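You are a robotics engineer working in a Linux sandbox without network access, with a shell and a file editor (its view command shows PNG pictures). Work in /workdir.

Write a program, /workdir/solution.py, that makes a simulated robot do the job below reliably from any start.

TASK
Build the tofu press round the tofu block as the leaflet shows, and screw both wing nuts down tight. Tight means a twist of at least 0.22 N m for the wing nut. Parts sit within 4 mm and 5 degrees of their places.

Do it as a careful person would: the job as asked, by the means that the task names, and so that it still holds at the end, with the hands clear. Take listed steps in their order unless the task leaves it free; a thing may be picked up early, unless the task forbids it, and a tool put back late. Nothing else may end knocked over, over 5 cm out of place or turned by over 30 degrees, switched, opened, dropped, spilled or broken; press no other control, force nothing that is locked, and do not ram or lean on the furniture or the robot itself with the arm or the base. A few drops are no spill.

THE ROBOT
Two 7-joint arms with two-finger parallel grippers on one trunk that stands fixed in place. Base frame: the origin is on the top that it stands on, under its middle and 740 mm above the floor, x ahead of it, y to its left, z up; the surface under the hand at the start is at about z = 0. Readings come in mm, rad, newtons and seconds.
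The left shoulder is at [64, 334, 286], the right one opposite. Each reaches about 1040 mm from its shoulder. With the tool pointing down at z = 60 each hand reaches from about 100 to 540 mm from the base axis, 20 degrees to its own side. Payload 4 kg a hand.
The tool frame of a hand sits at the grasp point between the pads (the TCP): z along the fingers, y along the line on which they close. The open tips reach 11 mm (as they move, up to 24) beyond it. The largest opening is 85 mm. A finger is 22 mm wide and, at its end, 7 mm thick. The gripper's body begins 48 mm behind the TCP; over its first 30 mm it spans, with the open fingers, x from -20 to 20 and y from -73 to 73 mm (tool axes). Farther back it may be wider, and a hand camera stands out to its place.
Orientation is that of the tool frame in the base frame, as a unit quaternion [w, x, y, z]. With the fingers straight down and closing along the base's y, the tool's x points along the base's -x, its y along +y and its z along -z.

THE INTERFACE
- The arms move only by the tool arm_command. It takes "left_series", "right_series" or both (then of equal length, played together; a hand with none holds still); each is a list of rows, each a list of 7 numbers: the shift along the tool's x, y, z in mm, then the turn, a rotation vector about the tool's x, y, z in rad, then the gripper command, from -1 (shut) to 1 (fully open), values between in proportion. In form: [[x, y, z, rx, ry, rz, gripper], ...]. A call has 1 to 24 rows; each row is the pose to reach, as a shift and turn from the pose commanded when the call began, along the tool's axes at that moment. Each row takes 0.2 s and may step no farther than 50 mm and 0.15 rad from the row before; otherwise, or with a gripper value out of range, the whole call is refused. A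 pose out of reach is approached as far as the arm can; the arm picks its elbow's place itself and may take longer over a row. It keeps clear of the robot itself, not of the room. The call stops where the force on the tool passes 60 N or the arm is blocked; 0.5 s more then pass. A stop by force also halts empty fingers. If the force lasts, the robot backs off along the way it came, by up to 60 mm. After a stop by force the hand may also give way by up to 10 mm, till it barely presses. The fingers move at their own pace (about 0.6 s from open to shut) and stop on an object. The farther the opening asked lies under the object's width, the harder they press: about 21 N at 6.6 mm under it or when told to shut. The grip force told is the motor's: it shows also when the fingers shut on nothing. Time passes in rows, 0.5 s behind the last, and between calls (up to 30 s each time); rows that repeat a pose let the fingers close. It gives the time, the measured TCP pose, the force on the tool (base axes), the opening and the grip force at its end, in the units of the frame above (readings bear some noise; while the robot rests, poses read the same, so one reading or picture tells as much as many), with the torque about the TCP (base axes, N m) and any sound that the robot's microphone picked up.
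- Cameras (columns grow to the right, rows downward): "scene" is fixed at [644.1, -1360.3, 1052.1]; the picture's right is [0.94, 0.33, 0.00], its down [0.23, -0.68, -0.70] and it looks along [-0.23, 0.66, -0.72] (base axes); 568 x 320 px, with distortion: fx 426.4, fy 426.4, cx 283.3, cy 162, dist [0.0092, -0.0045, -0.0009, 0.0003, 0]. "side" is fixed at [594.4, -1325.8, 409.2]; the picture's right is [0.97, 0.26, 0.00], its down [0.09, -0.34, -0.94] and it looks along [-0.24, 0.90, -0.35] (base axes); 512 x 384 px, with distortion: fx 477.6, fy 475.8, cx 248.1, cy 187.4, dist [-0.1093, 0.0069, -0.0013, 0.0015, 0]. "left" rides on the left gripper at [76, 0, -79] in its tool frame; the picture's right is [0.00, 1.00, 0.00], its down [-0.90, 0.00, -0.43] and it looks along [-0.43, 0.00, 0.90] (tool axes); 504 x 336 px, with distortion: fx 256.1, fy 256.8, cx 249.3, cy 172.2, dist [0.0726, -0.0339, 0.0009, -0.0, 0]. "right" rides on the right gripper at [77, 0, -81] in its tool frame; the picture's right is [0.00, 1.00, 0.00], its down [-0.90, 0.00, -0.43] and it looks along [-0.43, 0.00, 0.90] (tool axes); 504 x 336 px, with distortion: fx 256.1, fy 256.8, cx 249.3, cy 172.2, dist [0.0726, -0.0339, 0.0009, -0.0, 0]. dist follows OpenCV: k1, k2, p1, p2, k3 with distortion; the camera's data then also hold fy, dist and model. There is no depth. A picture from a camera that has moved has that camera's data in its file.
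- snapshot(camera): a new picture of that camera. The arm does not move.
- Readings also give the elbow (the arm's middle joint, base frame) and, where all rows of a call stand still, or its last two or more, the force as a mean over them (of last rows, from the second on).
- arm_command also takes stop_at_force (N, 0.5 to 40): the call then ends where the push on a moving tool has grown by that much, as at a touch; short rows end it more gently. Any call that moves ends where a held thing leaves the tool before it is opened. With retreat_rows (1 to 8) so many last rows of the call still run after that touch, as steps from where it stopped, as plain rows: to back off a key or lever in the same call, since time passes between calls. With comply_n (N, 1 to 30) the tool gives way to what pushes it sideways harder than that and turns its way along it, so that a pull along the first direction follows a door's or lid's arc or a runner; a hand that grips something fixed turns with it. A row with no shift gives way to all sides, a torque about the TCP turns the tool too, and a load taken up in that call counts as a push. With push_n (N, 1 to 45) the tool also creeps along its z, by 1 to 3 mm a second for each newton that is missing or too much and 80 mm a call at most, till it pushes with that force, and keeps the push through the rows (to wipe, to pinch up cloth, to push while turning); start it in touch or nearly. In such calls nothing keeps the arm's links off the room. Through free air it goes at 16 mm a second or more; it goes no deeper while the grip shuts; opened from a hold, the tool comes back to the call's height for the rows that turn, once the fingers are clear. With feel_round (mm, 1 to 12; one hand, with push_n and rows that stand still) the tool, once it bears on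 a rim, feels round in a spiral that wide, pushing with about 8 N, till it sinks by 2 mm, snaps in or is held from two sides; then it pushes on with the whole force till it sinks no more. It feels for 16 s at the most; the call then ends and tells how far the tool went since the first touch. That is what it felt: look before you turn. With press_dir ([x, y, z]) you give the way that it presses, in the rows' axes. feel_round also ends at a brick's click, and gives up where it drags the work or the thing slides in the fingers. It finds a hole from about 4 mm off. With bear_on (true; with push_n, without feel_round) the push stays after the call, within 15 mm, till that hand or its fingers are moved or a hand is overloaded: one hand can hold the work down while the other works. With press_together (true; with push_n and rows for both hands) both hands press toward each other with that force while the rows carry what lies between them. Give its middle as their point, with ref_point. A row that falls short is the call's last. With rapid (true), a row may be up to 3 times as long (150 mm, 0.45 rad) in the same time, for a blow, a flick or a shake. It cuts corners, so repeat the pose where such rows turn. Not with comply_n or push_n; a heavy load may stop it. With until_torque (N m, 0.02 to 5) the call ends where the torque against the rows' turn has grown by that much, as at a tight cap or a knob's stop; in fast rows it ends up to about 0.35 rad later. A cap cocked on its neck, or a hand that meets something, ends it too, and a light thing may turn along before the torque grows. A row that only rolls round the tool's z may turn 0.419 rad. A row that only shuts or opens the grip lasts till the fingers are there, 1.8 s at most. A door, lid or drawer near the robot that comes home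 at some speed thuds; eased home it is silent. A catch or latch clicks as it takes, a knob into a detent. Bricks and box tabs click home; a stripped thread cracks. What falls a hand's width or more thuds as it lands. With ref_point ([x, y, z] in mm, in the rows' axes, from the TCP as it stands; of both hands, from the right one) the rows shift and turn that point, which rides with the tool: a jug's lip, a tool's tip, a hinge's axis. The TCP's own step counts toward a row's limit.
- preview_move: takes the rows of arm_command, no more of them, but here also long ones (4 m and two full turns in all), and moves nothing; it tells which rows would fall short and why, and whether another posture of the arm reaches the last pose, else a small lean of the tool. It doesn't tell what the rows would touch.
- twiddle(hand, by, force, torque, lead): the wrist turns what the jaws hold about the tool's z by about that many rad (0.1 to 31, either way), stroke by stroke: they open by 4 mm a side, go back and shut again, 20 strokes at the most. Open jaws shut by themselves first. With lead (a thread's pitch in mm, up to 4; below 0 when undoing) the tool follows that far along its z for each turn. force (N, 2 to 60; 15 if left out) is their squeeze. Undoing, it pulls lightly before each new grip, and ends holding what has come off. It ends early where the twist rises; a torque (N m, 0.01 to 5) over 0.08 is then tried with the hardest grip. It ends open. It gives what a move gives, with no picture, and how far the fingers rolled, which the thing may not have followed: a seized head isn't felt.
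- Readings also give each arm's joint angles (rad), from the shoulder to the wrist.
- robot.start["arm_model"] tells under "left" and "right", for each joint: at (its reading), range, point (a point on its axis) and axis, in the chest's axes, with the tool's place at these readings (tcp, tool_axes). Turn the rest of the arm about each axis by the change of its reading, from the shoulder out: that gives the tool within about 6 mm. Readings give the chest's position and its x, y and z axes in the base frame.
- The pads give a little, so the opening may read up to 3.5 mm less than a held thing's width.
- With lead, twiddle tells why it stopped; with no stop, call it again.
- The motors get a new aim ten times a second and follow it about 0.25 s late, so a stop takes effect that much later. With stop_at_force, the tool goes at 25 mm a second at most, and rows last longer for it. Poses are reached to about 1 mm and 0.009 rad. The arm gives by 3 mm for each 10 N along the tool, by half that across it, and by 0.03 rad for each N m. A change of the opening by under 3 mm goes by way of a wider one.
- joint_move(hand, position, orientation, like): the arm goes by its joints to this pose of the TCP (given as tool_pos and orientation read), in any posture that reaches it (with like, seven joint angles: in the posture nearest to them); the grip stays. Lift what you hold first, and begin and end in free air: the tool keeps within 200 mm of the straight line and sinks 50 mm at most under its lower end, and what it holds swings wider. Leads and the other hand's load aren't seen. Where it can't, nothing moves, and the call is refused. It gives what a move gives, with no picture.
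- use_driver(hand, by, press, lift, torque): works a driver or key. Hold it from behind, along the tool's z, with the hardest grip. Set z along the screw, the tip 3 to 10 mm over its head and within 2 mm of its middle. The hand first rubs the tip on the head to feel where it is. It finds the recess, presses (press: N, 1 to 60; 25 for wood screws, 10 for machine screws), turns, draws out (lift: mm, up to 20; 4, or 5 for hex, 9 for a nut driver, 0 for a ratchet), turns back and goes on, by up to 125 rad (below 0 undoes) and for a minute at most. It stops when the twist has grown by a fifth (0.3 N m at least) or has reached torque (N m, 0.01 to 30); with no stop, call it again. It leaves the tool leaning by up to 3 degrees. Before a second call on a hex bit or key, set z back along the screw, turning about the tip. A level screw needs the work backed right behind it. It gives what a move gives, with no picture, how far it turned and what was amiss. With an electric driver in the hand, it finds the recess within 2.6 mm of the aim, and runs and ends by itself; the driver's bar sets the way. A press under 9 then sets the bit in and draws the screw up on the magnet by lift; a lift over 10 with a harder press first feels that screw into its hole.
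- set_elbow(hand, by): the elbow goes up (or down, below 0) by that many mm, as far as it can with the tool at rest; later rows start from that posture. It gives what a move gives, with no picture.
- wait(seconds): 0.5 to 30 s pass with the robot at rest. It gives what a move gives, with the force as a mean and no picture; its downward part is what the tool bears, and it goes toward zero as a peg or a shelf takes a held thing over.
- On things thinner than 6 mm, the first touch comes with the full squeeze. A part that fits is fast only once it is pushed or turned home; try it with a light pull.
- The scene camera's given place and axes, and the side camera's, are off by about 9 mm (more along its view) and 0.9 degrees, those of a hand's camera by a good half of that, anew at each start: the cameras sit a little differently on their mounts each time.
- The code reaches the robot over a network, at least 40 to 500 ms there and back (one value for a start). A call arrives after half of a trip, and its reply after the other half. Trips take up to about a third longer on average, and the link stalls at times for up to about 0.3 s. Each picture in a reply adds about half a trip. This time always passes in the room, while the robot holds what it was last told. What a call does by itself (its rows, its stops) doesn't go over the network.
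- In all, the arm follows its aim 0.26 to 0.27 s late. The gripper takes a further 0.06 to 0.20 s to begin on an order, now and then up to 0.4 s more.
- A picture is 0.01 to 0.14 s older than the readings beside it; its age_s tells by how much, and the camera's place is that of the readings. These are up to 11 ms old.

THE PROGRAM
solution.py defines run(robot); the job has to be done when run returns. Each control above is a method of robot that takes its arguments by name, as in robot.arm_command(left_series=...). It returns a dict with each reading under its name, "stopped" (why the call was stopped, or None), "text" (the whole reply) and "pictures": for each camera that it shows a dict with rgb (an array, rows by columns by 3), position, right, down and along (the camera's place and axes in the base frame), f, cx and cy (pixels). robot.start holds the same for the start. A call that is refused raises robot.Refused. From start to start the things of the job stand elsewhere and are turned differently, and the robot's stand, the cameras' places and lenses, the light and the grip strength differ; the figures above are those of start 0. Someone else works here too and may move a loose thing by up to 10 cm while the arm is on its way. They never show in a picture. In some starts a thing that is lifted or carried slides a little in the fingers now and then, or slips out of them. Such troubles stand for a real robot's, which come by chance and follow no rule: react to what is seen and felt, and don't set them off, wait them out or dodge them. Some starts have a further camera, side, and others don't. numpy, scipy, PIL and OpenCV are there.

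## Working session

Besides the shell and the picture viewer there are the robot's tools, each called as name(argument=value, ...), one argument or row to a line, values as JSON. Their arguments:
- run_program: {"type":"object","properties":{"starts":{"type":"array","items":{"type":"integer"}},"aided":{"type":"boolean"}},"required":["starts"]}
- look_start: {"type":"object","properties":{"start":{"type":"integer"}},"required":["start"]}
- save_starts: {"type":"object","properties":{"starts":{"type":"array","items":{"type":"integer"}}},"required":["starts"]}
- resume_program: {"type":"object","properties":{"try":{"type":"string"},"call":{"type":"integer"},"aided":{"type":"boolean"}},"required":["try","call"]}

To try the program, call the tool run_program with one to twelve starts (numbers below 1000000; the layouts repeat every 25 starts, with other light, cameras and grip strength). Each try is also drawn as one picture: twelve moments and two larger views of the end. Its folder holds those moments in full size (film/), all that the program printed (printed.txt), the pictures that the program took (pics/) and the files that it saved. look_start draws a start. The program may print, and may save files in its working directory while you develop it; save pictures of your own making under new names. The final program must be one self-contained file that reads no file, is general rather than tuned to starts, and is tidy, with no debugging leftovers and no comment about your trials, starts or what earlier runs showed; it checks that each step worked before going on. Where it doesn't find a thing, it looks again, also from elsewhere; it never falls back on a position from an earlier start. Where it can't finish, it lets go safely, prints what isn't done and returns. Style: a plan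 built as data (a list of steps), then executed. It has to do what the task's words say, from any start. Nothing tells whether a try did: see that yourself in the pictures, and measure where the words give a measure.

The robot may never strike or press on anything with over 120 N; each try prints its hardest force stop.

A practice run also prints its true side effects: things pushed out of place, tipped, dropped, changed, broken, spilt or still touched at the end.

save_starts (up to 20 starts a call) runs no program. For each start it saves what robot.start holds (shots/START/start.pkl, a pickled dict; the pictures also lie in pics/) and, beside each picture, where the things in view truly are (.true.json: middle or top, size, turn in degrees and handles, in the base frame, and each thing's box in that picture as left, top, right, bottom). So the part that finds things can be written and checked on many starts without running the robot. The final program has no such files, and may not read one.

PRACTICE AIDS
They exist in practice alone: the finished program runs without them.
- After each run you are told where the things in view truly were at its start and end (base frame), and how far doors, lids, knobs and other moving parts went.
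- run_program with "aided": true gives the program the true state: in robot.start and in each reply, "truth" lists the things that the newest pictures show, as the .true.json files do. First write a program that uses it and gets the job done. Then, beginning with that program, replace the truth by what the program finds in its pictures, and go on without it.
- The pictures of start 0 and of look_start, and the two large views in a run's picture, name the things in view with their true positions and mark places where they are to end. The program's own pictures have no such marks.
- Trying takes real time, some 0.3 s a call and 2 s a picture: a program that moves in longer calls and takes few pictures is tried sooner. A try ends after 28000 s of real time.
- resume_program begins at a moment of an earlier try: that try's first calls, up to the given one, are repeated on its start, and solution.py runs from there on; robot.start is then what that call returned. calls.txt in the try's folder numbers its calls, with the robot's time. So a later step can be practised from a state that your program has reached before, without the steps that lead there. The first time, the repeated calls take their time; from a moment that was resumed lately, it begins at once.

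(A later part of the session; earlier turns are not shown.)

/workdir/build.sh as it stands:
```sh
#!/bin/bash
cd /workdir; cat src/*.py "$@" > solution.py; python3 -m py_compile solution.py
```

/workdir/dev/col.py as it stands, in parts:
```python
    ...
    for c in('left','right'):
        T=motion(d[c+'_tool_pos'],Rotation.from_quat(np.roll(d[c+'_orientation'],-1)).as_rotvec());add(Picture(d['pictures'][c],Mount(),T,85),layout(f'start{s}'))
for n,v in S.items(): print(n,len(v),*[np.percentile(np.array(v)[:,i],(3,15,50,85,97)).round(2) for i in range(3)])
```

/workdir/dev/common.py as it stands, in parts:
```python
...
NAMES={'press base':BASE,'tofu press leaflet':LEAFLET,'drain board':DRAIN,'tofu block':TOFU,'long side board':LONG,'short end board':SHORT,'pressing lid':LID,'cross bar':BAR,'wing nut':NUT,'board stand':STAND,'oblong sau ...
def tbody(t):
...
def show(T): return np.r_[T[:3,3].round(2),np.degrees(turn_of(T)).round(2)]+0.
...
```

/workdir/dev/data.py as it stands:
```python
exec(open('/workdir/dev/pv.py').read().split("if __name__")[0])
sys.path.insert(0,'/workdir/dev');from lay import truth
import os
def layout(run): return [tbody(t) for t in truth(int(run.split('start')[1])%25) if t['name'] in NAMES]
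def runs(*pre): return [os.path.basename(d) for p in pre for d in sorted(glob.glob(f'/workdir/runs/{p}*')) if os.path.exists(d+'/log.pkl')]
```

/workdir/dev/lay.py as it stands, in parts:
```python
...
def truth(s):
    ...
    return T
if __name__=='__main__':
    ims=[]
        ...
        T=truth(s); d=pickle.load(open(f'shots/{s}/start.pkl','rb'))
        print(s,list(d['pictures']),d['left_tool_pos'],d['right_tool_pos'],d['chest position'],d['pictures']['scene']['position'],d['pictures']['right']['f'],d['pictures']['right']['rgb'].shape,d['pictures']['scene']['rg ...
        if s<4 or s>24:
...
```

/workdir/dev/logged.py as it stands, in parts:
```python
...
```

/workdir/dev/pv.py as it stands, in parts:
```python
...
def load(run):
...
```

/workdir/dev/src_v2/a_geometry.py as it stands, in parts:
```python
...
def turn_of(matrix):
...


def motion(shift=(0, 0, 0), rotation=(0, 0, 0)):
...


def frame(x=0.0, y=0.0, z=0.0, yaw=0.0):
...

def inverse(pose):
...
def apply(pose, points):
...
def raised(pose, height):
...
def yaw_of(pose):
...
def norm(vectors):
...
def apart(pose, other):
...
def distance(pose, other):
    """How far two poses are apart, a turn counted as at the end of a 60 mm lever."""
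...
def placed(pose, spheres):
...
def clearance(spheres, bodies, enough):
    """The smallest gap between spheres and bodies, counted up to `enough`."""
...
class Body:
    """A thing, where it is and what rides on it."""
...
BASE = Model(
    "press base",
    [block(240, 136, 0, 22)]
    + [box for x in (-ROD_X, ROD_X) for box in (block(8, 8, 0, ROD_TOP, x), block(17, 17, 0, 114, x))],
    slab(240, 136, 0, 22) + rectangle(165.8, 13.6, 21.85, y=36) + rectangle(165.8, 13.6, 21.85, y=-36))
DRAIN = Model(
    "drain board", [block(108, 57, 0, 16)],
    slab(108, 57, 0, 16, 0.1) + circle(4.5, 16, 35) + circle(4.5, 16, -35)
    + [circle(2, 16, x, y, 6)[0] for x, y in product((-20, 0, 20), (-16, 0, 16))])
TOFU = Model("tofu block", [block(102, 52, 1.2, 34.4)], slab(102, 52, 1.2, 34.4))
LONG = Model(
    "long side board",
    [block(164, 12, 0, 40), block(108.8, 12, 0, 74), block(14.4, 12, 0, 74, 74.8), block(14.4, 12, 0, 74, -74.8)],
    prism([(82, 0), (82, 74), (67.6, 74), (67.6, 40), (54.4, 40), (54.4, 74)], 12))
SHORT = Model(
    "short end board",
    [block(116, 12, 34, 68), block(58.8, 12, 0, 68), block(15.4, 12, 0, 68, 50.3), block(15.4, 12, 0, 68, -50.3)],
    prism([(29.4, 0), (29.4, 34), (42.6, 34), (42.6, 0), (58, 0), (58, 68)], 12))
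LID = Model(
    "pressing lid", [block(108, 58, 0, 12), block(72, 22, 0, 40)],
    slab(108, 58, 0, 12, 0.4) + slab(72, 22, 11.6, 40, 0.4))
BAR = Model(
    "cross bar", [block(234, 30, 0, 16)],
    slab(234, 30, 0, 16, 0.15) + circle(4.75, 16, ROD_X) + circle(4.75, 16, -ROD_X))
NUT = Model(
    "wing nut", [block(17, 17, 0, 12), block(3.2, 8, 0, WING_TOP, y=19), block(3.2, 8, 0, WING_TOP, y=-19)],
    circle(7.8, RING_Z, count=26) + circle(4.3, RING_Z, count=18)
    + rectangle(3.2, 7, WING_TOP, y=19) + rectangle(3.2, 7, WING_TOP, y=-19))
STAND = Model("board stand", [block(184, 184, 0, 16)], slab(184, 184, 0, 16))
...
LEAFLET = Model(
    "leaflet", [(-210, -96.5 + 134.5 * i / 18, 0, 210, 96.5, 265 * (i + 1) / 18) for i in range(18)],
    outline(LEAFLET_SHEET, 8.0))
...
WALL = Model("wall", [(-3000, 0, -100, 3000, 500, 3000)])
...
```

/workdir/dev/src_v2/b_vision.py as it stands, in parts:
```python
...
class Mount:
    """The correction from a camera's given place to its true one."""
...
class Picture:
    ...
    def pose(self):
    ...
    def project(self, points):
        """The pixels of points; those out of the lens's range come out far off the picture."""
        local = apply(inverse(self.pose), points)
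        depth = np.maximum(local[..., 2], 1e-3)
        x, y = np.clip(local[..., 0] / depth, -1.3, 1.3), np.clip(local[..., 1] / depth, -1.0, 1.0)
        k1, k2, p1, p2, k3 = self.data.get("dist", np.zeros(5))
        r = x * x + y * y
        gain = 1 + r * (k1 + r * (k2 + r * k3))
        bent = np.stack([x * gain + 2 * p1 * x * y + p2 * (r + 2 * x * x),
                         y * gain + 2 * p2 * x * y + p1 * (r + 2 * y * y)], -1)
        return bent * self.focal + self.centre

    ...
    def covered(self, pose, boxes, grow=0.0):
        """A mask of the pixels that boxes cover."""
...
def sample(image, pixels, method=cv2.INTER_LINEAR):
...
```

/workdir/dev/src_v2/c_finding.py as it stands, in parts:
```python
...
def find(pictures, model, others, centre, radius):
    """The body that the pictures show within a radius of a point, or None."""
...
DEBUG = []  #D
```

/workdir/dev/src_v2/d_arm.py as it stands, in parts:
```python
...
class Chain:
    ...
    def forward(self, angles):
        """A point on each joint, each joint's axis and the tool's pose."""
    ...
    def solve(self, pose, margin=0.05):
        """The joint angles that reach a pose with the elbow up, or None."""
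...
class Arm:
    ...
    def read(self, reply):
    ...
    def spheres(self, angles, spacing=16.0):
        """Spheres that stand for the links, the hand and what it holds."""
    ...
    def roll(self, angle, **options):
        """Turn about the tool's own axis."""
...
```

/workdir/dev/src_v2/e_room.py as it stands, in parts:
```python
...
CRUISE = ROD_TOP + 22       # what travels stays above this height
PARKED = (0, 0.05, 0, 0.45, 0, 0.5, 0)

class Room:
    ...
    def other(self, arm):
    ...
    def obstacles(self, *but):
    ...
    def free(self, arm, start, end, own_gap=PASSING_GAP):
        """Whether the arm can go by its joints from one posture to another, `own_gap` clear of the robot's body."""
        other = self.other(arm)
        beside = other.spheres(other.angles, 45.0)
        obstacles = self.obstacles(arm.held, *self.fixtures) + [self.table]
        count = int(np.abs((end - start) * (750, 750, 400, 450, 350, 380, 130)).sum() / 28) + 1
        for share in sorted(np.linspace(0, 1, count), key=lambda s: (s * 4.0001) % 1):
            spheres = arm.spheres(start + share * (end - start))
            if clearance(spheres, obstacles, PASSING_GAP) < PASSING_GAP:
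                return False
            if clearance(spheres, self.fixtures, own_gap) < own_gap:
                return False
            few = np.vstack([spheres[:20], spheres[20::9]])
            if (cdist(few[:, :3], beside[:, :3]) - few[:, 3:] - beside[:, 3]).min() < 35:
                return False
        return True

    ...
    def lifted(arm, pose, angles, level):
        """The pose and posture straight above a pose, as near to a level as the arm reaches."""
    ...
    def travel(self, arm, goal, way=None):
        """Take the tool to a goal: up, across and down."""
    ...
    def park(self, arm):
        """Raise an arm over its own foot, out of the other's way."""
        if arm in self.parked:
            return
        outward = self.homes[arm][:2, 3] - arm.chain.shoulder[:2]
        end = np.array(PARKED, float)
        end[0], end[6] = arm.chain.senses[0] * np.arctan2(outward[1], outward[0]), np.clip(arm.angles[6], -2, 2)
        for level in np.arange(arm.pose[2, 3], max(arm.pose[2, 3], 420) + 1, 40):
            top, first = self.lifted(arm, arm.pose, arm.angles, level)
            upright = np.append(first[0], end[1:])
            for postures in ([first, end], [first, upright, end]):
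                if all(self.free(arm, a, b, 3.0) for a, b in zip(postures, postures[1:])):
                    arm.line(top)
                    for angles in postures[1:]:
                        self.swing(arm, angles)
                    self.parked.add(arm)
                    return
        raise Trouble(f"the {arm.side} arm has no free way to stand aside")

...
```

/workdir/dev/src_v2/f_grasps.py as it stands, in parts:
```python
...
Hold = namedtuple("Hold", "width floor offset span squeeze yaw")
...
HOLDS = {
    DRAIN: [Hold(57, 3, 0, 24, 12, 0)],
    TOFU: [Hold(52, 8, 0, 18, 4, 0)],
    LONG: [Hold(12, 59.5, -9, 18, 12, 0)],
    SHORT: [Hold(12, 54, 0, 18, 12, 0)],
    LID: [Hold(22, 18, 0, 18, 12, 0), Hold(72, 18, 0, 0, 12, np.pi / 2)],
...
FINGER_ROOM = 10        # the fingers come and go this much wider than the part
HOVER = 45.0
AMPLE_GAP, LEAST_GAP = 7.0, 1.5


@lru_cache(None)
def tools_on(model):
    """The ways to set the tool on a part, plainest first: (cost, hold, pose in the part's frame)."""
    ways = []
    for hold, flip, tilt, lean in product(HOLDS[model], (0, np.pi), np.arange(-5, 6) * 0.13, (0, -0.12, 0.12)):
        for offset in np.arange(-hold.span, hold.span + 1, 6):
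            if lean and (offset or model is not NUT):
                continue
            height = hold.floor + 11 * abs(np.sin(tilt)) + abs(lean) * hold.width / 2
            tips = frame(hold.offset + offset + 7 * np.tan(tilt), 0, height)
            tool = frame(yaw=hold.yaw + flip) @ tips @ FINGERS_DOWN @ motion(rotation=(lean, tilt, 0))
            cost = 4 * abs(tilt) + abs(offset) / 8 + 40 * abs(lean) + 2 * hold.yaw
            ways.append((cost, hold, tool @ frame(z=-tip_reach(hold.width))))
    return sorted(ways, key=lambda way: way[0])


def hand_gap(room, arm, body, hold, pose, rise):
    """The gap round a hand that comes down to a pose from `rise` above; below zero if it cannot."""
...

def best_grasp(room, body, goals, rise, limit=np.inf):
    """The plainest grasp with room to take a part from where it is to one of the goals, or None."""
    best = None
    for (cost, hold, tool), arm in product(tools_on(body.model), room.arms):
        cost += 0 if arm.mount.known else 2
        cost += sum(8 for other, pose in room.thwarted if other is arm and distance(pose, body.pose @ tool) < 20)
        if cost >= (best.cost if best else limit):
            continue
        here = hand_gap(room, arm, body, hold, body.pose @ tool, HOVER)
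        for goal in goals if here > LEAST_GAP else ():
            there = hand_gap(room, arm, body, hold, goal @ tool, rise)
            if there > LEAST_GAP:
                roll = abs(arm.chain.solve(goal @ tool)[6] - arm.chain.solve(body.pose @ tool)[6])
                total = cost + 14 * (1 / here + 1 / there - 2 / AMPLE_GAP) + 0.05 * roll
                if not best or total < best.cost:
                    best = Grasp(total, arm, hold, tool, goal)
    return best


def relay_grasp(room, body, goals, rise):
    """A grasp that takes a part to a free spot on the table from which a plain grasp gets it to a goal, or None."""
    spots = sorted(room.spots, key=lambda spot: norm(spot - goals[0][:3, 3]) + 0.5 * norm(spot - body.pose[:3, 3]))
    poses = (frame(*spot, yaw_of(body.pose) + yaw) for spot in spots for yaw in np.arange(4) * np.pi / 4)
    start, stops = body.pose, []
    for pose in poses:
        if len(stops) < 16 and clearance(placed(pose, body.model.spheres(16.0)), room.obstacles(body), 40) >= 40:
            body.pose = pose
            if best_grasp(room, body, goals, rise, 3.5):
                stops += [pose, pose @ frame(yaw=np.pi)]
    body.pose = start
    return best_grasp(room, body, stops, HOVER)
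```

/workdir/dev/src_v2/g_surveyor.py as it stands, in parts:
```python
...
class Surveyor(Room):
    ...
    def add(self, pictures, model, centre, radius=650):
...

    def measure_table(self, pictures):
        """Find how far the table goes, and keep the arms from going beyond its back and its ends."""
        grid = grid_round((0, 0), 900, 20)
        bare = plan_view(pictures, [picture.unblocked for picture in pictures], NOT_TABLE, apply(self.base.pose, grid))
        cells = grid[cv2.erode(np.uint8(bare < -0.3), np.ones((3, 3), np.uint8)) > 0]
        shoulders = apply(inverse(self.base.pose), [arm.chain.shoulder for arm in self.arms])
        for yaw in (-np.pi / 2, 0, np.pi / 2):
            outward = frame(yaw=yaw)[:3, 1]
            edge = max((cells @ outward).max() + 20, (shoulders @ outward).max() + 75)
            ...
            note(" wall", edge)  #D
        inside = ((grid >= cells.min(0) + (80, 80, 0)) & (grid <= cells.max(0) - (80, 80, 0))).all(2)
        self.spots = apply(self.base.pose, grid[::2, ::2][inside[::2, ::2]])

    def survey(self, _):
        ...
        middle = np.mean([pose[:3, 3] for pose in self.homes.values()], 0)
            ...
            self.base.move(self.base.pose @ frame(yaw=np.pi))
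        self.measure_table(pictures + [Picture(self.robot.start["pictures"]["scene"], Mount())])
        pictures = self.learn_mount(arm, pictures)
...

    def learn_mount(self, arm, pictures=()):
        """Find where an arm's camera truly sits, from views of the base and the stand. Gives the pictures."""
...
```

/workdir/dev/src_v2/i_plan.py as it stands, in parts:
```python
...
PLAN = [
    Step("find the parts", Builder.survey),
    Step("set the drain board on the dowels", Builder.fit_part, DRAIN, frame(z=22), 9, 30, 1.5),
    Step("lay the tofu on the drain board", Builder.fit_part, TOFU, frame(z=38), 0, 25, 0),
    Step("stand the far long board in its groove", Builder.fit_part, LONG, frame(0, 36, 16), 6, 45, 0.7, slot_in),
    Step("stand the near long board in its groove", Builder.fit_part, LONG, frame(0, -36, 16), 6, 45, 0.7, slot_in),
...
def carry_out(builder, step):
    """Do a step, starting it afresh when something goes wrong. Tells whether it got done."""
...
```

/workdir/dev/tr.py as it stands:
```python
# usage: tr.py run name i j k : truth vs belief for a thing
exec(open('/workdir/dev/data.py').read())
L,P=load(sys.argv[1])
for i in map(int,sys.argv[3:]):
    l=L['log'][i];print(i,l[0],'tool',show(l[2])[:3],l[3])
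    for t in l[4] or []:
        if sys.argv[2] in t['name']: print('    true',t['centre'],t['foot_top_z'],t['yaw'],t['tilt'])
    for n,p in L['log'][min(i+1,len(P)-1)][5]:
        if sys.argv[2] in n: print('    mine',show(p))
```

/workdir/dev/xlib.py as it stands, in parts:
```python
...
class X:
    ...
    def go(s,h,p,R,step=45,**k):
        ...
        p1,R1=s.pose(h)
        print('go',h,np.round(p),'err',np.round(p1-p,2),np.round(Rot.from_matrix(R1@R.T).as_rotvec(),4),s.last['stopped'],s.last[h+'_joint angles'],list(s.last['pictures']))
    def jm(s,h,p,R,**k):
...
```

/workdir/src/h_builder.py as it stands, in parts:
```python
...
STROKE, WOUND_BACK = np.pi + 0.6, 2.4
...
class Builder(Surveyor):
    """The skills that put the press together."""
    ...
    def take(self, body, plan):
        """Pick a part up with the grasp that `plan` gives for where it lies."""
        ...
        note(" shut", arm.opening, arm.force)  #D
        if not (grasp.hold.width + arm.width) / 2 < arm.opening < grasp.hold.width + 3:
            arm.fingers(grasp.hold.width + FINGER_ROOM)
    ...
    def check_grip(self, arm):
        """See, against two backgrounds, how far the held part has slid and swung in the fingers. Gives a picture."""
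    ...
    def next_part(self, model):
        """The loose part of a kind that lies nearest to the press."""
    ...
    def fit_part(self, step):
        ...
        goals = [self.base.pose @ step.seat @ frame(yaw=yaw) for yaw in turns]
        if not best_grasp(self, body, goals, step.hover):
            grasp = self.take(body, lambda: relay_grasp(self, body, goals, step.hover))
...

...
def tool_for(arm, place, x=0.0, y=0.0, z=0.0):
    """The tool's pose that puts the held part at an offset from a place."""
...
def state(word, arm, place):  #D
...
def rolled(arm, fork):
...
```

View /workdir/pics/z.png

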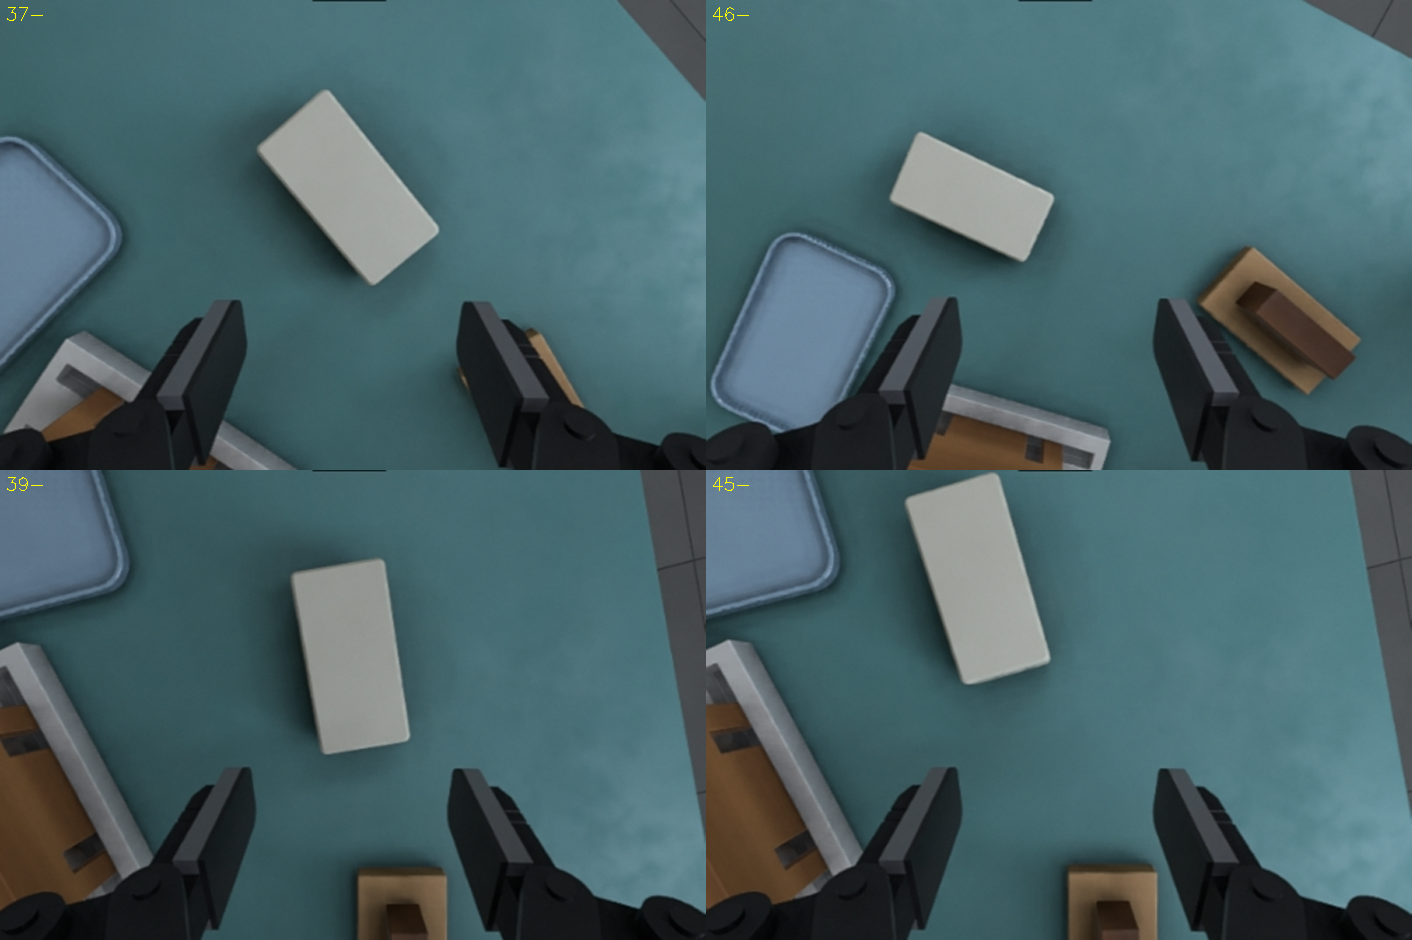

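```bash
cd /workdir && cat > dev/state.py <<'E'
def rebuild(room,run,pic):
    """room state as known at picture `pic` of a run"""
    L=pickle.load(open(f'/workdir/runs/{run}/log.pkl','rb'));BY={m.name:m for m in NAMES.values()};l=L['log'][pic]
    for a in room.arms: a.mount.correction=L['mounts'][a.side];a.mount.known=not np.allclose(a.mount.correction,np.eye(4))
    room.things=[Body(BY[n],p) for n,p in l[5]]
    room.base,room.stand=([b for b in room.things if b.model is m][0] for m in(BASE,STAND))
    room.base.load=[b for b in room.things if b.pose[2,3]>12 and apart(b.pose,room.base.pose)<105]
    room.stand.load=[b for b in room.things if b.model in(LONG,SHORT) and b.pose[2,3]<8]
    E=[float(x.split()[-1]) for x in open(f'/workdir/runs/{run}/notes.txt') if ' wall ' in x][-3:] or [680,400,700]
    B=[p for n,p in L['log'][min(8,pic)][5] if n==BASE.name][0]
    if abs(yaw_of(inverse(B)@room.base.pose))>2: B=B@frame(yaw=np.pi)
    room.walls=[Body(WALL,B@frame(*frame(yaw=y)[:3,1]*e,y)) for y,e in zip((-np.pi/2,0,np.pi/2),E)]
    room.spots=apply(B,[(x,y,0) for x in np.arange(-E[2]+100,E[0]-99,40) for y in np.arange(-340,E[1]-99,40)])
    return L
def offline(run,pic):
    class R: pass
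    o=R();o.start=pickle.load(open(f'/workdir/runs/{run}/log.pkl','rb'))['start'];room=Builder(o);L=rebuild(room,run,pic);l=L['log'][pic]
    for a in room.arms:
        if a.side==l[0]: a.pose=a.aim=l[2];a.opening=l[3];a.angles=a.chain.solve(a.pose,-.1);arm=a
        else:
            out=room.homes[a][:2,3]-a.chain.shoulder[:2];a.angles=np.array(PARKED,float);a.angles[0]=a.chain.senses[0]*np.arctan2(out[1],out[0]);a.pose=a.aim=a.chain.forward(a.angles)[2];room.parked.add(a)
    return room,arm
def gaps(room,arm,q):
    s=arm.spheres(q);o=room.other(arm);b=o.spheres(o.angles,45.)
    G={f'{x.model.name}':round(clearance(s,[x],99)) for x in sorted(room.obstacles(arm.held),key=lambda x:-clearance(s,[x],99))};G['other']=round((cdist(s[:,:3],b[:,:3])-s[:,3:]-b[:,3]).min())-19
    return {k:v for k,v in G.items() if v<16}
E
cat >> dev/data.py <<'E'
exec(open('/workdir/dev/state.py').read())
E
cat > /tmp/a.py <<'E'
exec(open('/workdir/dev/data.py').read())
L,P=load('023_start208')
for i in (4,37,39,46):
    t=[tbody(t) for t in L['log'][i][4] if t['name']=='tofu block'][0];px=P[i].project(apply(t.pose,[(0,0,36)]));c=sample(P[i].rgb,px)[0];raw=np.log(c+6);raw=np.array([raw[0]-raw[1],raw[1]-raw[2],raw[1]])
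    print(i,c,'tone',sample(P[i].tones,px).round(2),'table',(raw-sample(P[i].tones,px)).round(2))
for run,pic in (('023_start203',77),('023_start212',73),('023_start202',13)):
    room,arm=offline(run,pic);print(run,arm.side,show(arm.pose)[:3],arm.angles.round(2))
    out=room.homes[arm][:2,3]-arm.chain.shoulder[:2];end=np.array(PARKED,float);end[0]=arm.chain.senses[0]*np.arctan2(out[1],out[0]);end[6]=np.clip(arm.angles[6],-2,2);print(end.round(2))
    print([gaps(room,arm,q) for q in np.linspace(arm.angles,end,8)])
    print('shoulder in base',apply(inverse(room.base.pose),arm.chain.shoulder).round(),[show(inverse(room.base.pose)@w.pose)[:2] for w in room.walls])
for run,pic,m,seat,rise in (('023_start200',63,BAR,frame(z=114),52),('023_start202',67,LID,frame(z=74),40),('023_start201',72,NUT,frame(-99,0,137),30)):
    room,arm=offline(run,pic);b=room.next_part(m);g=best_grasp(room,b,[room.base.pose@seat@frame(yaw=y) for y in np.arange(0,6.2,np.pi/6 if m is NUT else np.pi)],rise)
    h=raised(b.pose@g.tool,45);q=arm.chain.solve(h);print(run,g.arm.side,q.round(2),[(z,gaps(room,arm,room.lifted(arm,h,q,z)[1])) for z in(0,130,190,250,310,400)])
room,arm=offline('023_start209',28);b=room.next_part(TOFU);print(show(b.pose),norm(b.pose[:2,3]-arm.chain.shoulder[:2]))
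for c,h,t in tools_on(TOFU):
    if abs(t[0,3])<400:
        g=hand_gap(room,arm,b,h,b.pose@t,45)
        if g>-1: print(round(c,1),round(g,1),end='; ')
E
python3 /tmp/a.py; python3 dev/pv.py 023_start209 28+
```

```text
4 [0. 0. 0.] tone [[0. 0. 0.]] table [[0.   0.   1.79]]
37 [160.10938 164.      159.     ] tone [[0.38 0.08 0.42]] table [[-0.41 -0.05  4.71]]
39 [145.6289  149.01172 145.01172] tone [[0.39 0.08 0.42]] table [[-0.41 -0.05  4.62]]
46 [165.17773 168.54297 163.17773] tone [[0.38 0.08 0.39]] table [[-0.4  -0.05  4.77]]
023_start203 left [ 215.9 -119.7  274.1] [ 1.44  0.51  0.    1.35  0.32  1.43 -2.03]
[ 0.8   0.05  0.    0.45  0.    0.5  -2.  ]
[{}, {}, {}, {}, {}, {}, {}, {'wall': -19}]
shoulder in base [-541.  155.  286.] [array([679.94,   3.06]), array([ -0.65, 236.06]), array([-614.6 ,   -0.22])]
023_start212 left [ 217.2 -207.5  274.5] [ 1.43  0.47  0.    1.42  0.32  1.06 -1.04]
[ 0.71  0.05  0.    0.45  0.    0.5  -1.04]
[{}, {}, {}, {}, {}, {}, {}, {}]
shoulder in base [-640.  257.  286.] [array([720.81,  -0.81]), array([  0.91, 399.36]), array([-712.59,   -0.47])]
023_start202 right [544.5 233.7 210. ] [ 1.11  1.06  0.    0.61  0.65  1.36 -1.47]
[-0.52  0.05  0.    0.45  0.    0.5  -1.47]
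[{}, {}, {'wall': -33}, {'wall': -83}, {'wall': -67}, {}, {}, {}]
shoulder in base [ 230. -310.  286.] [array([700.,   0.]), array([  0., 400.]), array([-520.,    0.])]
023_start200 left [1.4  0.89 0.   1.32 0.32 1.2  0.73] [(0, {'press base': 9}), (130, {'other': 12}), (190, {'other': 11}), (250, {'other': 12}), (310, {'other': 12}), (400, {'other': 9})]
023_start202 left [ 1.38  1.1   0.    0.73 -0.    1.31  0.25] [(0, {"arm's foot": 2, 'other': 0}), (130, {"arm's foot": 2, 'other': -1}), (190, {"arm's foot": 2, 'other': -5}), (250, {"arm's foot": 2, 'other': -4}), (310, {"arm's foot": 2, 'other': -4}), (400, {"arm's foot": 2, 'other': -4})]
023_start201 left [ 1.38  0.91  0.    1.19 -0.    1.03 -0.87] [(0, {}), (130, {'other': 14}), (190, {'other': 12}), (250, {'other': 11}), (310, {'other': 7}), (400, {'other': 0})]
[ 762.84 -616.95   -0.     -0.     -0.     66.58] 759.1943866413816
```

View /workdir/pics/z.png

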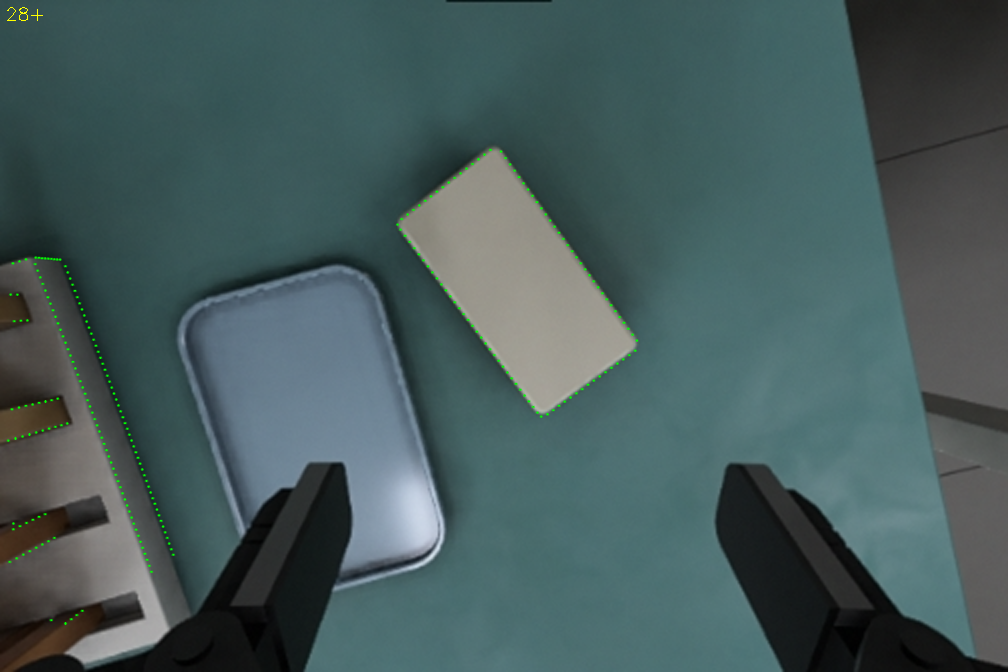

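```bash
cd /workdir && cat > /tmp/a.py <<'E'
exec(open('/workdir/dev/data.py').read())
D=[]
for s in range(30):
    S=pickle.load(open(f'shots/{s}/start.pkl','rb'))
    for c in('left','right'): D.append([S['pictures'][c]['f'],*S['pictures'][c]['dist'][:2]])
D=np.array(D);print(D.min(0),D.max(0));
for r in (1.4,1.7,2,2.69):
    g=1+r*(D[:,1]+r*D[:,2]);d=1+3*r*D[:,1]+5*r*r*D[:,2];print(r,g.min().round(2),g.max().round(2),d.min().round(2))
L,P=load('023_start208');room,arm=offline('023_start208',37);print(P[37].data['dist'])
print({b.model.name:round(P[37].covered(b.pose,b.model.boxes,2).mean(),2) for b in room.obstacles()})
room,arm=offline('023_start212',73);print(arm.chain.upper,arm.chain.lower,arm.chain.hand,arm.chain.range.round(2).tolist())
out=room.homes[arm][:2,3]-arm.chain.shoulder[:2];end=np.array(PARKED,float);end[0]=arm.chain.senses[0]*np.arctan2(out[1],out[0]);end[6]=np.clip(arm.angles[6],-2,2)
print(room.free(arm,arm.angles,end,3.),[(w.model.name,round(clearance(arm.spheres(end),[w],999))) for w in room.walls],arm.chain.forward(end)[2][:3,3],arm.chain.shoulder)
E
python3 /tmp/a.py; grep wall runs/023_start212/notes.txt; grep -h " wall " runs/02[23]*/notes.txt | awk '{printf "%d%s",$4,(NR%3?",":"  ")}'; tail -25 runs/023_start212/notes.txt | head -12 | cut -c1-120
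```

```text
[256.1      0.0726  -0.0339] [256.1      0.0726  -0.0339]
1.4 1.04 1.04 0.97
1.7 1.03 1.03 0.88
2 1.01 1.01 0.76
2.69 0.95 0.95 0.36
[ 0.0726 -0.0339  0.0009 -0.      0.    ]
{'press base': np.float64(0.0), 'board stand': np.float64(0.08), 'short end board': np.float64(0.01), 'long side board': np.float64(0.0), 'leaflet': np.float64(0.0), 'cross bar': np.float64(0.0), 'pressing lid': np.float64(0.04), 'tofu block': np.float64(0.06), 'saucer': np.float64(0.03), 'wing nut': np.float64(0.0), 'drain board': np.float64(0.0), 'trunk': np.float64(0.0), "arm's foot": np.float64(0.0), 'wall': np.float64(0.0)}
420.8236014289871 314.37924951827006 309.49998361869655 [[-3.05, 3.05], [-2.2, 2.2], [-3.05, 3.05], [0.03, 2.53], [-3.05, 3.05], [-2.04, 2.04], [-3.05, 3.05]]
True [('wall', 897), ('wall', 18), ('wall', 27)] [ 385.63956312   46.10158358 1149.4133121 ] [ 59.8339988 330.0119934 286.       ]
13 p3  wall 720.0
13 p3  wall 400.0
13 p3  wall 713.4062621736844
640,400,717  640,420,720  700,420,680  700,420,600  640,420,716  700,400,700  700,400,715  720,420,718  700,400,520  700,400,520  680,234,614  680,400,700  700,400,700  640,380,715  700,400,616  740,400,714  680,400,713  680,440,717  720,400,713  393 p67  mount left [-0.72 -0.13 -2.83  0.2  -0.07  0.27] [ 331.88 -303.52    0.      0.      0.    -45.02] 0.8607419721
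397 p68   recognise wing nut [0.08 0.01 0.   0.   0.   0.59] [(0.92, 0.96)]
397 p68  grasp left 5.2 15 18
402 p69  near [0.23 0.13 1.08] 0.91
404 p69  shut 17.1 [ 0.4  0.  -0.1]
412 p72  slip [ 0.5  -0.06 -0.53 -0.12  0.   -0.01] 0.57 0.9 17.1
412 p72   follow press base [-0.13  0.13  0.12] 0.88
416 p72   peck [-0.12 -0.3  -0.33 -0.11 -0.03 -0.05] [ 0.3 -0.2  0. ]  the force
420 p73   follow press base [ 0.27  0.17 -0.05] 0.79
420 p73  set [-0.36 -0.47 -0.98] 0.96
420 p73 screw the second wing nut down tight
420 p73 TROUBLE the left arm has no free way to stand aside
```

```bash
cd /workdir && python3 - <<'E'
def sub(p,old,new):
    s=open(p).read();assert s.count(old)==1,(p,old,s.count(old));open(p,'w').write(s.replace(old,new))
def between(p,a,b,new):
    s=open(p).read();i=s.index(a);j=s.index(b,i);open(p,'w').write(s[:i]+new+s[j:])
open('dev/ed.py','w').write('''def sub(p,old,new):
    s=open(p).read();assert s.count(old)==1,(p,old,s.count(old));open(p,'w').write(s.replace(old,new))
def between(p,a,b,new):
    s=open(p).read();i=s.index(a);j=s.index(b,i) if b else len(s);open(p,'w').write(s[:i]+new+s[j:])
A,B,C,D,E,F,G,H,I=sorted(__import__('glob').glob('/workdir/src/*.py'))[:9]
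''')
exec(open('dev/ed.py').read())
sub(B,"np.clip(local[..., 0] / depth, -1.3, 1.3), np.clip(local[..., 1] / depth, -1.0, 1.0)","np.clip(local[..., 0] / depth, -2, 2), np.clip(local[..., 1] / depth, -2, 2)")
sub(B,"        r = x * x + y * y\n","        r = np.minimum(x * x + y * y, 1.7)\n")
sub(E,"beside[:, 3]).min() < 35:","beside[:, 3]).min() < 1.5 * own_gap + 10:")
between(E,"        outward = self.homes[arm][:2, 3]","                if all(self.free",'''        outward = self.homes[arm][:2, 3] - arm.chain.shoulder[:2]
        heading = arm.chain.senses[0] * np.arctan2(outward[1], outward[0])
        levels = np.arange(arm.pose[2, 3], max(arm.pose[2, 3], 420) + 1, 40)
        for swerve, level in product((0, -0.4, 0.4, -0.8, 0.8), levels):
            top, first = self.lifted(arm, arm.pose, arm.angles, level)
            end = np.array([heading + swerve, *PARKED, np.clip(first[6], -2, 2)])
            for middle in ([], [np.append(first[0], end[1:])], [np.append(end[0], first[1:])]):
                postures = [first, *middle, end]
''')
sub(E,"PARKED = (0, 0.05, 0, 0.45, 0, 0.5, 0)","PARKED = (0.05, 0, 0.45, 0, 0.5)      # the five middle joints of an arm that stands aside")
sub(G,"def measure_table(self, pictures):","def measure_table(self, pictures, leaflet):")
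sub(G,"        shoulders = apply(","        cells = np.vstack([cells, apply(inverse(self.base.pose) @ leaflet.pose, LEAFLET.corners[::2])])\n        shoulders = apply(")
sub(G,'["scene"], Mount())])','["scene"], Mount())], leaflet)')
sub(G,"inside = ((grid >= cells.min(0) + (80, 80, 0)) & (grid <= cells.max(0) - (80, 80, 0))).all(2)","inside = ((grid >= cells.min(0) + 80) & (grid <= cells.max(0) - 80))[..., :2].all(2)")
# leaning grasps for relays
between(F,"@lru_cache(None)\ndef tools_on","            height = hold.floor",'''@lru_cache(None)
def tools_on(model, leans):
    """The ways to set the tool on a part, plainest first: (cost, hold, pose in the part's frame)."""
    ways = []
    for hold, flip, tilt, lean in product(HOLDS[model], (0, np.pi), np.arange(-5, 6) * 0.13, leans):
        for offset in (0,) if lean else np.arange(-hold.span, hold.span + 1, 6):
''')
sub(F,"def best_grasp(room, body, goals, rise, limit=np.inf):","def best_grasp(room, body, goals, rise, limit=np.inf, leans=None):")
sub(F,"""    best = None
    for (cost, hold, tool), arm in product(tools_on(body.model), room.arms):""","""    best, leans = None, leans or LEANS[:3 if body.model is NUT else 1]
    for (cost, hold, tool), arm in product(tools_on(body.model, leans), room.arms):""")
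sub(F,"return best_grasp(room, body, stops, HOVER)","return best_grasp(room, body, stops, HOVER, leans=LEANS)")
sub(F,"HOVER = 45.0\n","LEANS = (0, -0.12, 0.12, -0.18, 0.18, -0.26, 0.26)      # of the hand, sideways; for nuts and what lies far out\nHOVER = 45.0\n")
sub(H,"arm.opening < grasp.hold.width + 3:","arm.opening < grasp.hold.width + 3 + 25 * abs(grasp.tool[2, 1]):")
E
sed -i 's/a.angles=np.array(PARKED,float)/a.angles=np.array([0,*PARKED,0.])/' dev/state.py
cat dev/plan.py | head -30
cat > /tmp/a.py <<'E'
exec(open('/workdir/dev/data.py').read())
L,P=load('023_start208');room,arm=offline('023_start208',37);b=room.next_part(TOFU)
for i in(37,39,45): DEBUG.clear();find([P[i]],TOFU,room.obstacles(b),b.pose[:3,3],260);print([d[:2] for d in DEBUG])
room,arm=offline('023_start209',28);b=room.next_part(TOFU);t=time.time()
g=relay_grasp(room,b,[room.base.pose@frame(z=38,yaw=y) for y in(0,np.pi)],25);print(g.cost,show(g.tool),show(g.goal),time.time()-t)
E
python3 /tmp/a.py
```

```text
exec(open('/workdir/dev/vis.py').read())
sys.path.insert(0,'dev');from lay import truth
class R: pass
SE=[(DRAIN,frame(z=22),30),(TOFU,frame(z=38),25),(LONG,frame(y=36,z=16),45),(LONG,frame(y=-36,z=16),45),(SHORT,frame(61,0,22,np.pi/2),75),(SHORT,frame(-61,0,22,np.pi/2),75),(LID,frame(z=74),40),(BAR,frame(z=114),50),(NUT,frame(99,0,130),35),(NUT,frame(-99,0,130),35)]
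for s in map(int,sys.argv[1:]):
    r=R();r.start=pickle.load(open(f'shots/{s}/start.pkl','rb'));room=Room(r);room.arms[0].mount.known=True
    room.things=[tbody(t) for t in truth(s) if t['name'] in NAMES];base=[b for b in room.things if b.model is BASE][0];done=[];out=[];t0=time.time()
    for m,seat,rise in SE:
        c=[b for b in room.things if b.model is m and b not in done]
        if not c: out.append('?');continue
        goals=[base.pose@seat@frame(yaw=y) for y in (np.arange(12)*np.pi/6 if m is NUT else (0,np.pi))]
        b=c[0];g=best_grasp(room,b,goals,rise)
        if g: out.append(f"{g.arm.side[0]}{np.degrees(np.arccos(-g.tool[2,2])):.0f}{'h' if g.hold.yaw else ''}/{g.cost:.0f}")
        else:
            g=best_grasp(room,b,[b.pose],45);out.append(f"NONE[{m.name}{b.pose[:2,3]} pick:{g and (g.arm.side,round(g.cost))}]")
        b.pose=goals[0];done.append(b)
    print(s,' '.join(out),f'{time.time()-t0:.0f}s',flush=True)
[(0.99, 0.71)]
[(0.99, 0.74)]
[(0.88, 1.0)]
4.82796811262695 [   0.      2.47   31.57   -0.   -179.68   10.79] [ 773.84 -406.66    0.      0.      0.    111.58] 1.0105412006378174
```

```bash
cd /workdir && cat dev/lay.py | head -20; cat > dev/fake.py <<'E'
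# kinematic dry run: fake.py first last   (start>=25: loose things shifted at random)
exec(open('/workdir/dev/data.py').read())
import traceback
OUT=[]
def note(*a):
    if a[0] in('TROUBLE','NOTE'): OUT.append(str(a[1]))
    if a[0]==' grasp': GR.append(f'{a[1][0]}{a[3]}')
class Fake:
    class Refused(Exception): pass
    def __init__(s,start): s.start=start;s.r=dict(start);s.room=None;s.n=0
    def put(s,a,pose,q,w=None):
        s.n+=1;s.r[a.side+'_tool_pos']=pose[:3,3];s.r[a.side+'_orientation']=np.roll(Rotation.from_matrix(pose[:3,:3]).as_quat(),1)
        if q is not None: s.r[a.side+'_joint angles']=q
        elif pose[2,3]<900: OUT.append(f'unreachable row {pose[:3,3].round()}')
        if w is not None:
            near=[h.width for b in s.room.things if b.model in HOLDS and norm(b.middle()-pose[:3,3])<70 for h in HOLDS[b.model] if w<h.width<=a.opening+.1 and b not in s.room.base.load]
            s.r[a.side+'_opening']=a.opening if a.held else max([w]+near)
        s.r['stopped']=None;s.r['text']='';return s.r
    def arm_command(s,**k):
        a=[a for a in s.room.arms if a.side+'_series' in k][0];R=np.array(k[a.side+'_series']);r=R[-1];p=a.aim@motion(r[:3],r[3:6])
        P=[np.eye(4)]+[motion(r[:3],r[3:6]) for r in R]
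        for u,v in zip(P,P[1:]):
            d=inverse(u)@v;t=turn_of(d)
            if norm(d[:3,3])>50 or norm(t)>(.419 if norm(t[:2])<1e-4 else .15) or len(R)>24: raise s.Refused('row too long')
        return s.put(a,p,a.angles if distance(p,a.pose)<.01 else a.chain.solve(p,-.02),(r[6]+1)*42.5)
    def joint_move(s,hand,like,**k):
        a=[a for a in s.room.arms if a.side==hand][0];return s.put(a,a.chain.forward(like)[2],like)
    def snapshot(s,camera): return s.start
def one(n):
    global GR;OUT.clear();GR=[];t0=time.time();rng=np.random.default_rng(n)
    rb=Fake(pickle.load(open(f'/workdir/shots/{n%25}/start.pkl','rb')));room=rb.room=Builder(rb)
    T=[tbody(t) for t in truth(n%25) if t['name'] in NAMES]
    if not any(b.model is STAND for b in T): T.append(Body(STAND,frame(*np.mean([b.pose[:2,3] for b in T if b.model in(LONG,SHORT)],0),0,yaw_of([b for b in T if b.model is LONG][0].pose))))
    def survey(self,_):
        self.things=T;self.base,self.stand=([b for b in T if b.model is m][0] for m in(BASE,STAND));self.stand.load=[b for b in T if b.model in(LONG,SHORT)]
        B=self.base.pose;S=apply(inverse(B),[a.chain.shoulder for a in self.arms])
        E=[max(e,(S@frame(yaw=y)[:3,1]).max()+75) for y,e in zip((-np.pi/2,0,np.pi/2),(rng.uniform(640,720),rng.uniform(380,420),rng.uniform(520,700)))]
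        self.walls=[Body(WALL,B@frame(*frame(yaw=y)[:3,1]*e,y)) for y,e in zip((-np.pi/2,0,np.pi/2),E)]
        self.spots=apply(B,[(x,y,0) for x in np.arange(-E[2]+100,E[0]-99,40) for y in np.arange(-340,E[1]-99,40)])
        for b in T:
            if n>=25 and b.model in(DRAIN,TOFU,LID,BAR,NUT) and rng.random()<.4:
                for _ in range(20):
                    a=rng.uniform(0,7);p=frame(*b.pose[:2,3]+rng.uniform(40,100)*np.array([np.cos(a),np.sin(a)]),0,yaw_of(b.pose)+rng.normal()*.2)
                    if clearance(placed(p,b.model.spheres(6.)),self.obstacles(b),25)>=25 and min(norm(p[:2,3]-a.chain.shoulder[:2]) for a in self.arms)<790: b.pose=p;break
        self.learn_mount(self.arms[0])
    G=globals();G.update(calibrate=lambda P,*a:setattr(P[0].mount,'known',True),support=lambda*a:1,fit=lambda*a,**k:1,snap=lambda*a,**k:1,print=lambda*a:0)
    def drive(arm,fork): arm.roll(STROKE-rolled(arm,fork));return True
    G['drive']=drive;Builder.recognise=lambda*a:True;ok=True
    try:
        for st in [PLAN[0]._replace(skill=survey)]+PLAN[1:]:
            if st.model and sum(b.model is st.model for b in T)<(2 if st.model in(NUT,LONG,SHORT) else 1): GR.append('?');continue
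            if not carry_out(room,st): ok=st.title;break
    except Exception: ok=traceback.format_exc()
    del G['print']
    return f"{n} {'ok' if ok is True else 'FAIL '+ok} {' '.join(GR)} {time.time()-t0:.0f}s "+str({o:OUT.count(o) for o in OUT} or '')
if __name__=='__main__':
    from multiprocessing import Pool;cv2.setNumThreads(1)
    for o in Pool(2).imap(one,range(int(sys.argv[1]),int(sys.argv[2])) if len(sys.argv)==3 else map(int,sys.argv[1].split(','))): print(o,flush=True)
E
OMP_NUM_THREADS=1 python3 dev/fake.py 0 25
```

```text
import json,glob,pickle,numpy as np,cv2
def truth(s):
    T=[]
    for f in sorted(glob.glob(f'/workdir/shots/{s}/pics/*.true.json')):
        for t in json.load(open(f))['things']:
            if not any(u['name']==t['name'] and u['centre']==t['centre'] for u in T): T.append(t)
    return T
if __name__=='__main__':
    ims=[]
    for s in range(30):
        T=truth(s); d=pickle.load(open(f'shots/{s}/start.pkl','rb'))
        print(s,list(d['pictures']),d['left_tool_pos'],d['right_tool_pos'],d['chest position'],d['pictures']['scene']['position'],d['pictures']['right']['f'],d['pictures']['right']['rgb'].shape,d['pictures']['scene']['rgb'].shape)
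        if s<4 or s>24:
          for t in sorted(T,key=lambda t:t['name']): print('   ',t['name'],t['centre'],t['size'],t['yaw'])
        im=np.full((400,400,3),255,np.uint8)
        P=lambda x,y:(int(x/3+60),int(-y/3+90))
        for t in T:
            a=np.radians(t['yaw']);R=np.array([[np.cos(a),-np.sin(a)],[np.sin(a),np.cos(a)]])
            c=np.array([[1,1],[1,-1],[-1,-1],[-1,1]])*np.array(t['size'][:2])/2@R.T+t['centre'][:2]
            cv2.polylines(im,[np.array([P(*p) for p in c])],True,(0,0,0),1)
0 ok r0 r7 r0 r0 r15 r15 l15 l22 r7 l0 25s 
1 ok r7 r7 r0 r0 r15 r15 l0 l22 r7 l0 24s 
2 ok r7 r7 r0 r0 r15 r37 l0 r0 l0 l0 29s 
3 ok r7 r7 r0 r0 r15 r15 r15 l15 r0 l22 27s 
4 ok r7 r7 r0 r0 r37 r37 r0 r0 r15 l15 22s 
5 ok r7 r7 r0 r0 r15 r15 r0 r0 r15 r22 30s 
6 ok r7 r7 r0 r0 r15 r15 r0 r0 r22 r22 27s 
7 ok r15 r7 r0 r0 r15 r15 r0 r7 r7 r0 28s 
8 ok r0 r7 r0 r0 r15 r15 r15 r0 r7 r15 23s 
9 ok l0 r7 r7 r0 r0 r15 r15 r7 l0 r7 l0 26s 
10 ok r7 r7 r0 r0 r15 r15 r0 r30 r22 l0 23s 
11 ok r7 r7 r0 r0 r15 r15 r7 r30 r15 r37 24s 
12 ok r7 r7 r0 r0 r15 r15 r30 r15 r7 l15 23s 
13 ok r7 r0 r0 r0 r15 r37 r0 r0 r0 r0 20s 
14 ok r7 r7 r0 r0 r15 r15 r15 l0 r0 r7 27s 
15 ok l7 r7 r0 r0 l15 r15 l0 l37 r0 l15 32s 
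16 ok r7 r7 r0 r0 r15 r15 r7 r0 l0 r37 22s 
17 FAIL put the first wing nut on its rod l7 r7 r0 r0 r15 r15 l7 r30 l15 26s {'unreachable row [ 469. -302.  211.]': 1, 'the left camera cannot get a view of [ 473. -303.  148.]': 1, 'the left arm has no free way to stand aside': 6}
18 ok l22 l7 r7 r0 r0 r15 r15 r30 l0 r0 r0 44s 
19 ok r7 r0 r0 r0 r15 r15 r15 r0 r0 r0 31s 
20 ok r15 r7 r0 r0 r15 r15 r0 r15 l15 l7 24s 
21 ok r7 r0 r0 r0 r15 r15 r22 r0 r7 l0 25s 
22 ok r7 r7 r0 r0 r15 r15 l0 l0 r0 r7 21s 
23 ok r15 r7 r0 r0 r15 r15 r37 r0 r0 r7 26s 
24 ok r7 r7 r0 r0 r15 r15 r22 r0 r30 r37 23s 
```

```bash
cd /workdir && cat > dev/resume.py <<'E'
# ./build.sh dev/common.py dev/logged.py dev/state.py dev/resume.py dev/xN.py ; xN sets WHERE=(run,pic) and trial(room)
def _run(robot):
    L=pickle.load(open(f'/workdir/runs/{WHERE[0]}/log.pkl','rb'));robot.start=robot.r.start=L['start'];room=Builder(robot);rebuild(room,*WHERE)
    r=robot.wait(seconds=.5)
    for a in room.arms:
        a.read(r);a.aim=a.pose;a.width=a.opening
        if a.pose[2,3]>900: room.parked.add(a)
    trial(room)
E
cat > dev/x4.py <<'E'
WHERE=('023_start210',39)
HOLDS[SHORT]=[Hold(12,42,0,18,12,0)]
def trial(room):
    body=room.next_part(SHORT);goals=[room.base.pose@frame(61,0,34,np.pi/2+y) for y in(0,np.pi)]
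    g=room.take(body,lambda:best_grasp(room,body,goals,72));room.travel(g.arm,tool_for(g.arm,g.goal,z=72));room.check_grip(g.arm)
E
python3 - <<'E'
exec(open('/workdir/dev/ed.py').read())
s=open(H).read()
s=s.replace("""        if not best_grasp(self, body, goals, step.hover):""","""        rise = max(step.hover + 15, HOVER)
        if not best_grasp(self, body, goals, step.hover):""").replace("goals, step.hover)","goals, rise)");open(H,'w').write(s)
E
./build.sh dev/common.py dev/logged.py dev/state.py dev/resume.py dev/x4.py; grep "slot the first" runs/023_start210/notes.txt | head -1
```

```text
179 p38 slot the first short board over them
```

resume_program(
  try="023_start210",
  call=179,
  aided=true,
)

```text
start 210: the program ran to its end; ended at 425 s after 15 calls; force stops 0; side effects: none; picture: runs/024_start210/film.png
truly, at the start (base frame, mm): drain board middle [239.0, 39.0, 8.0], turned 50.0 degrees; tofu block middle [734.0, -558.0, 22.0], turned 59.0 degrees; long side board middle [585.0, -410.0, 43.0], turned 46.0 degrees; long side board middle [618.0, -375.0, 43.0], turned 46.0 degrees; short end board middle [518.0, -479.0, 40.0], turned 46.0 degrees; short end board middle [551.0, -444.0, 40.0], turned 46.0 degrees; pressing lid middle [341.0, -489.0, 20.0], turned 121.0 degrees; cross bar middle [281.0, -111.0, 8.0], turned 48.0 degrees; wing nut middle [165.0, -224.0, 11.0], turned 81.0 degrees; wing nut middle [242.0, -347.0, 11.0], turned 63.0 degrees; tofu press leaflet middle [640.0, -110.0, 133.0], turned -44.0 degrees; board stand middle [568.0, -427.0, 8.0], turned -44.0 degrees; press base middle [403.0, -233.0, 71.0], turned -45.0 degrees; oblong saucer middle [734.0, -558.0, 5.0], turned 62.0 degrees
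truly, at the end (base frame, mm): drain board middle [403.0, -233.0, 30.0], turned -45.0 degrees; tofu block middle [403.0, -234.0, 56.0], turned 135.0 degrees; long side board middle [429.0, -209.0, 53.0], turned 45.0 degrees; long side board middle [378.0, -259.0, 53.0], turned 45.0 degrees; short end board middle [518.0, -479.0, 40.0], turned 46.0 degrees; short end board middle [552.0, -446.0, 40.0], turned 46.0 degrees; pressing lid middle [341.0, -489.0, 20.0], turned 121.0 degrees; cross bar middle [281.0, -111.0, 8.0], turned 48.0 degrees; wing nut middle [165.0, -224.0, 11.0], turned 81.0 degrees; wing nut middle [242.0, -347.0, 11.0], turned 63.0 degrees; board stand middle [568.0, -427.0, 8.0], turned -44.0 degrees; oblong saucer middle [734.0, -558.0, 5.0], turned 62.0 degrees; press base middle [403.0, -233.0, 71.0], turned -45.0 degrees; tofu press leaflet middle [640.0, -110.0, 133.0], turned -44.0 degrees
```

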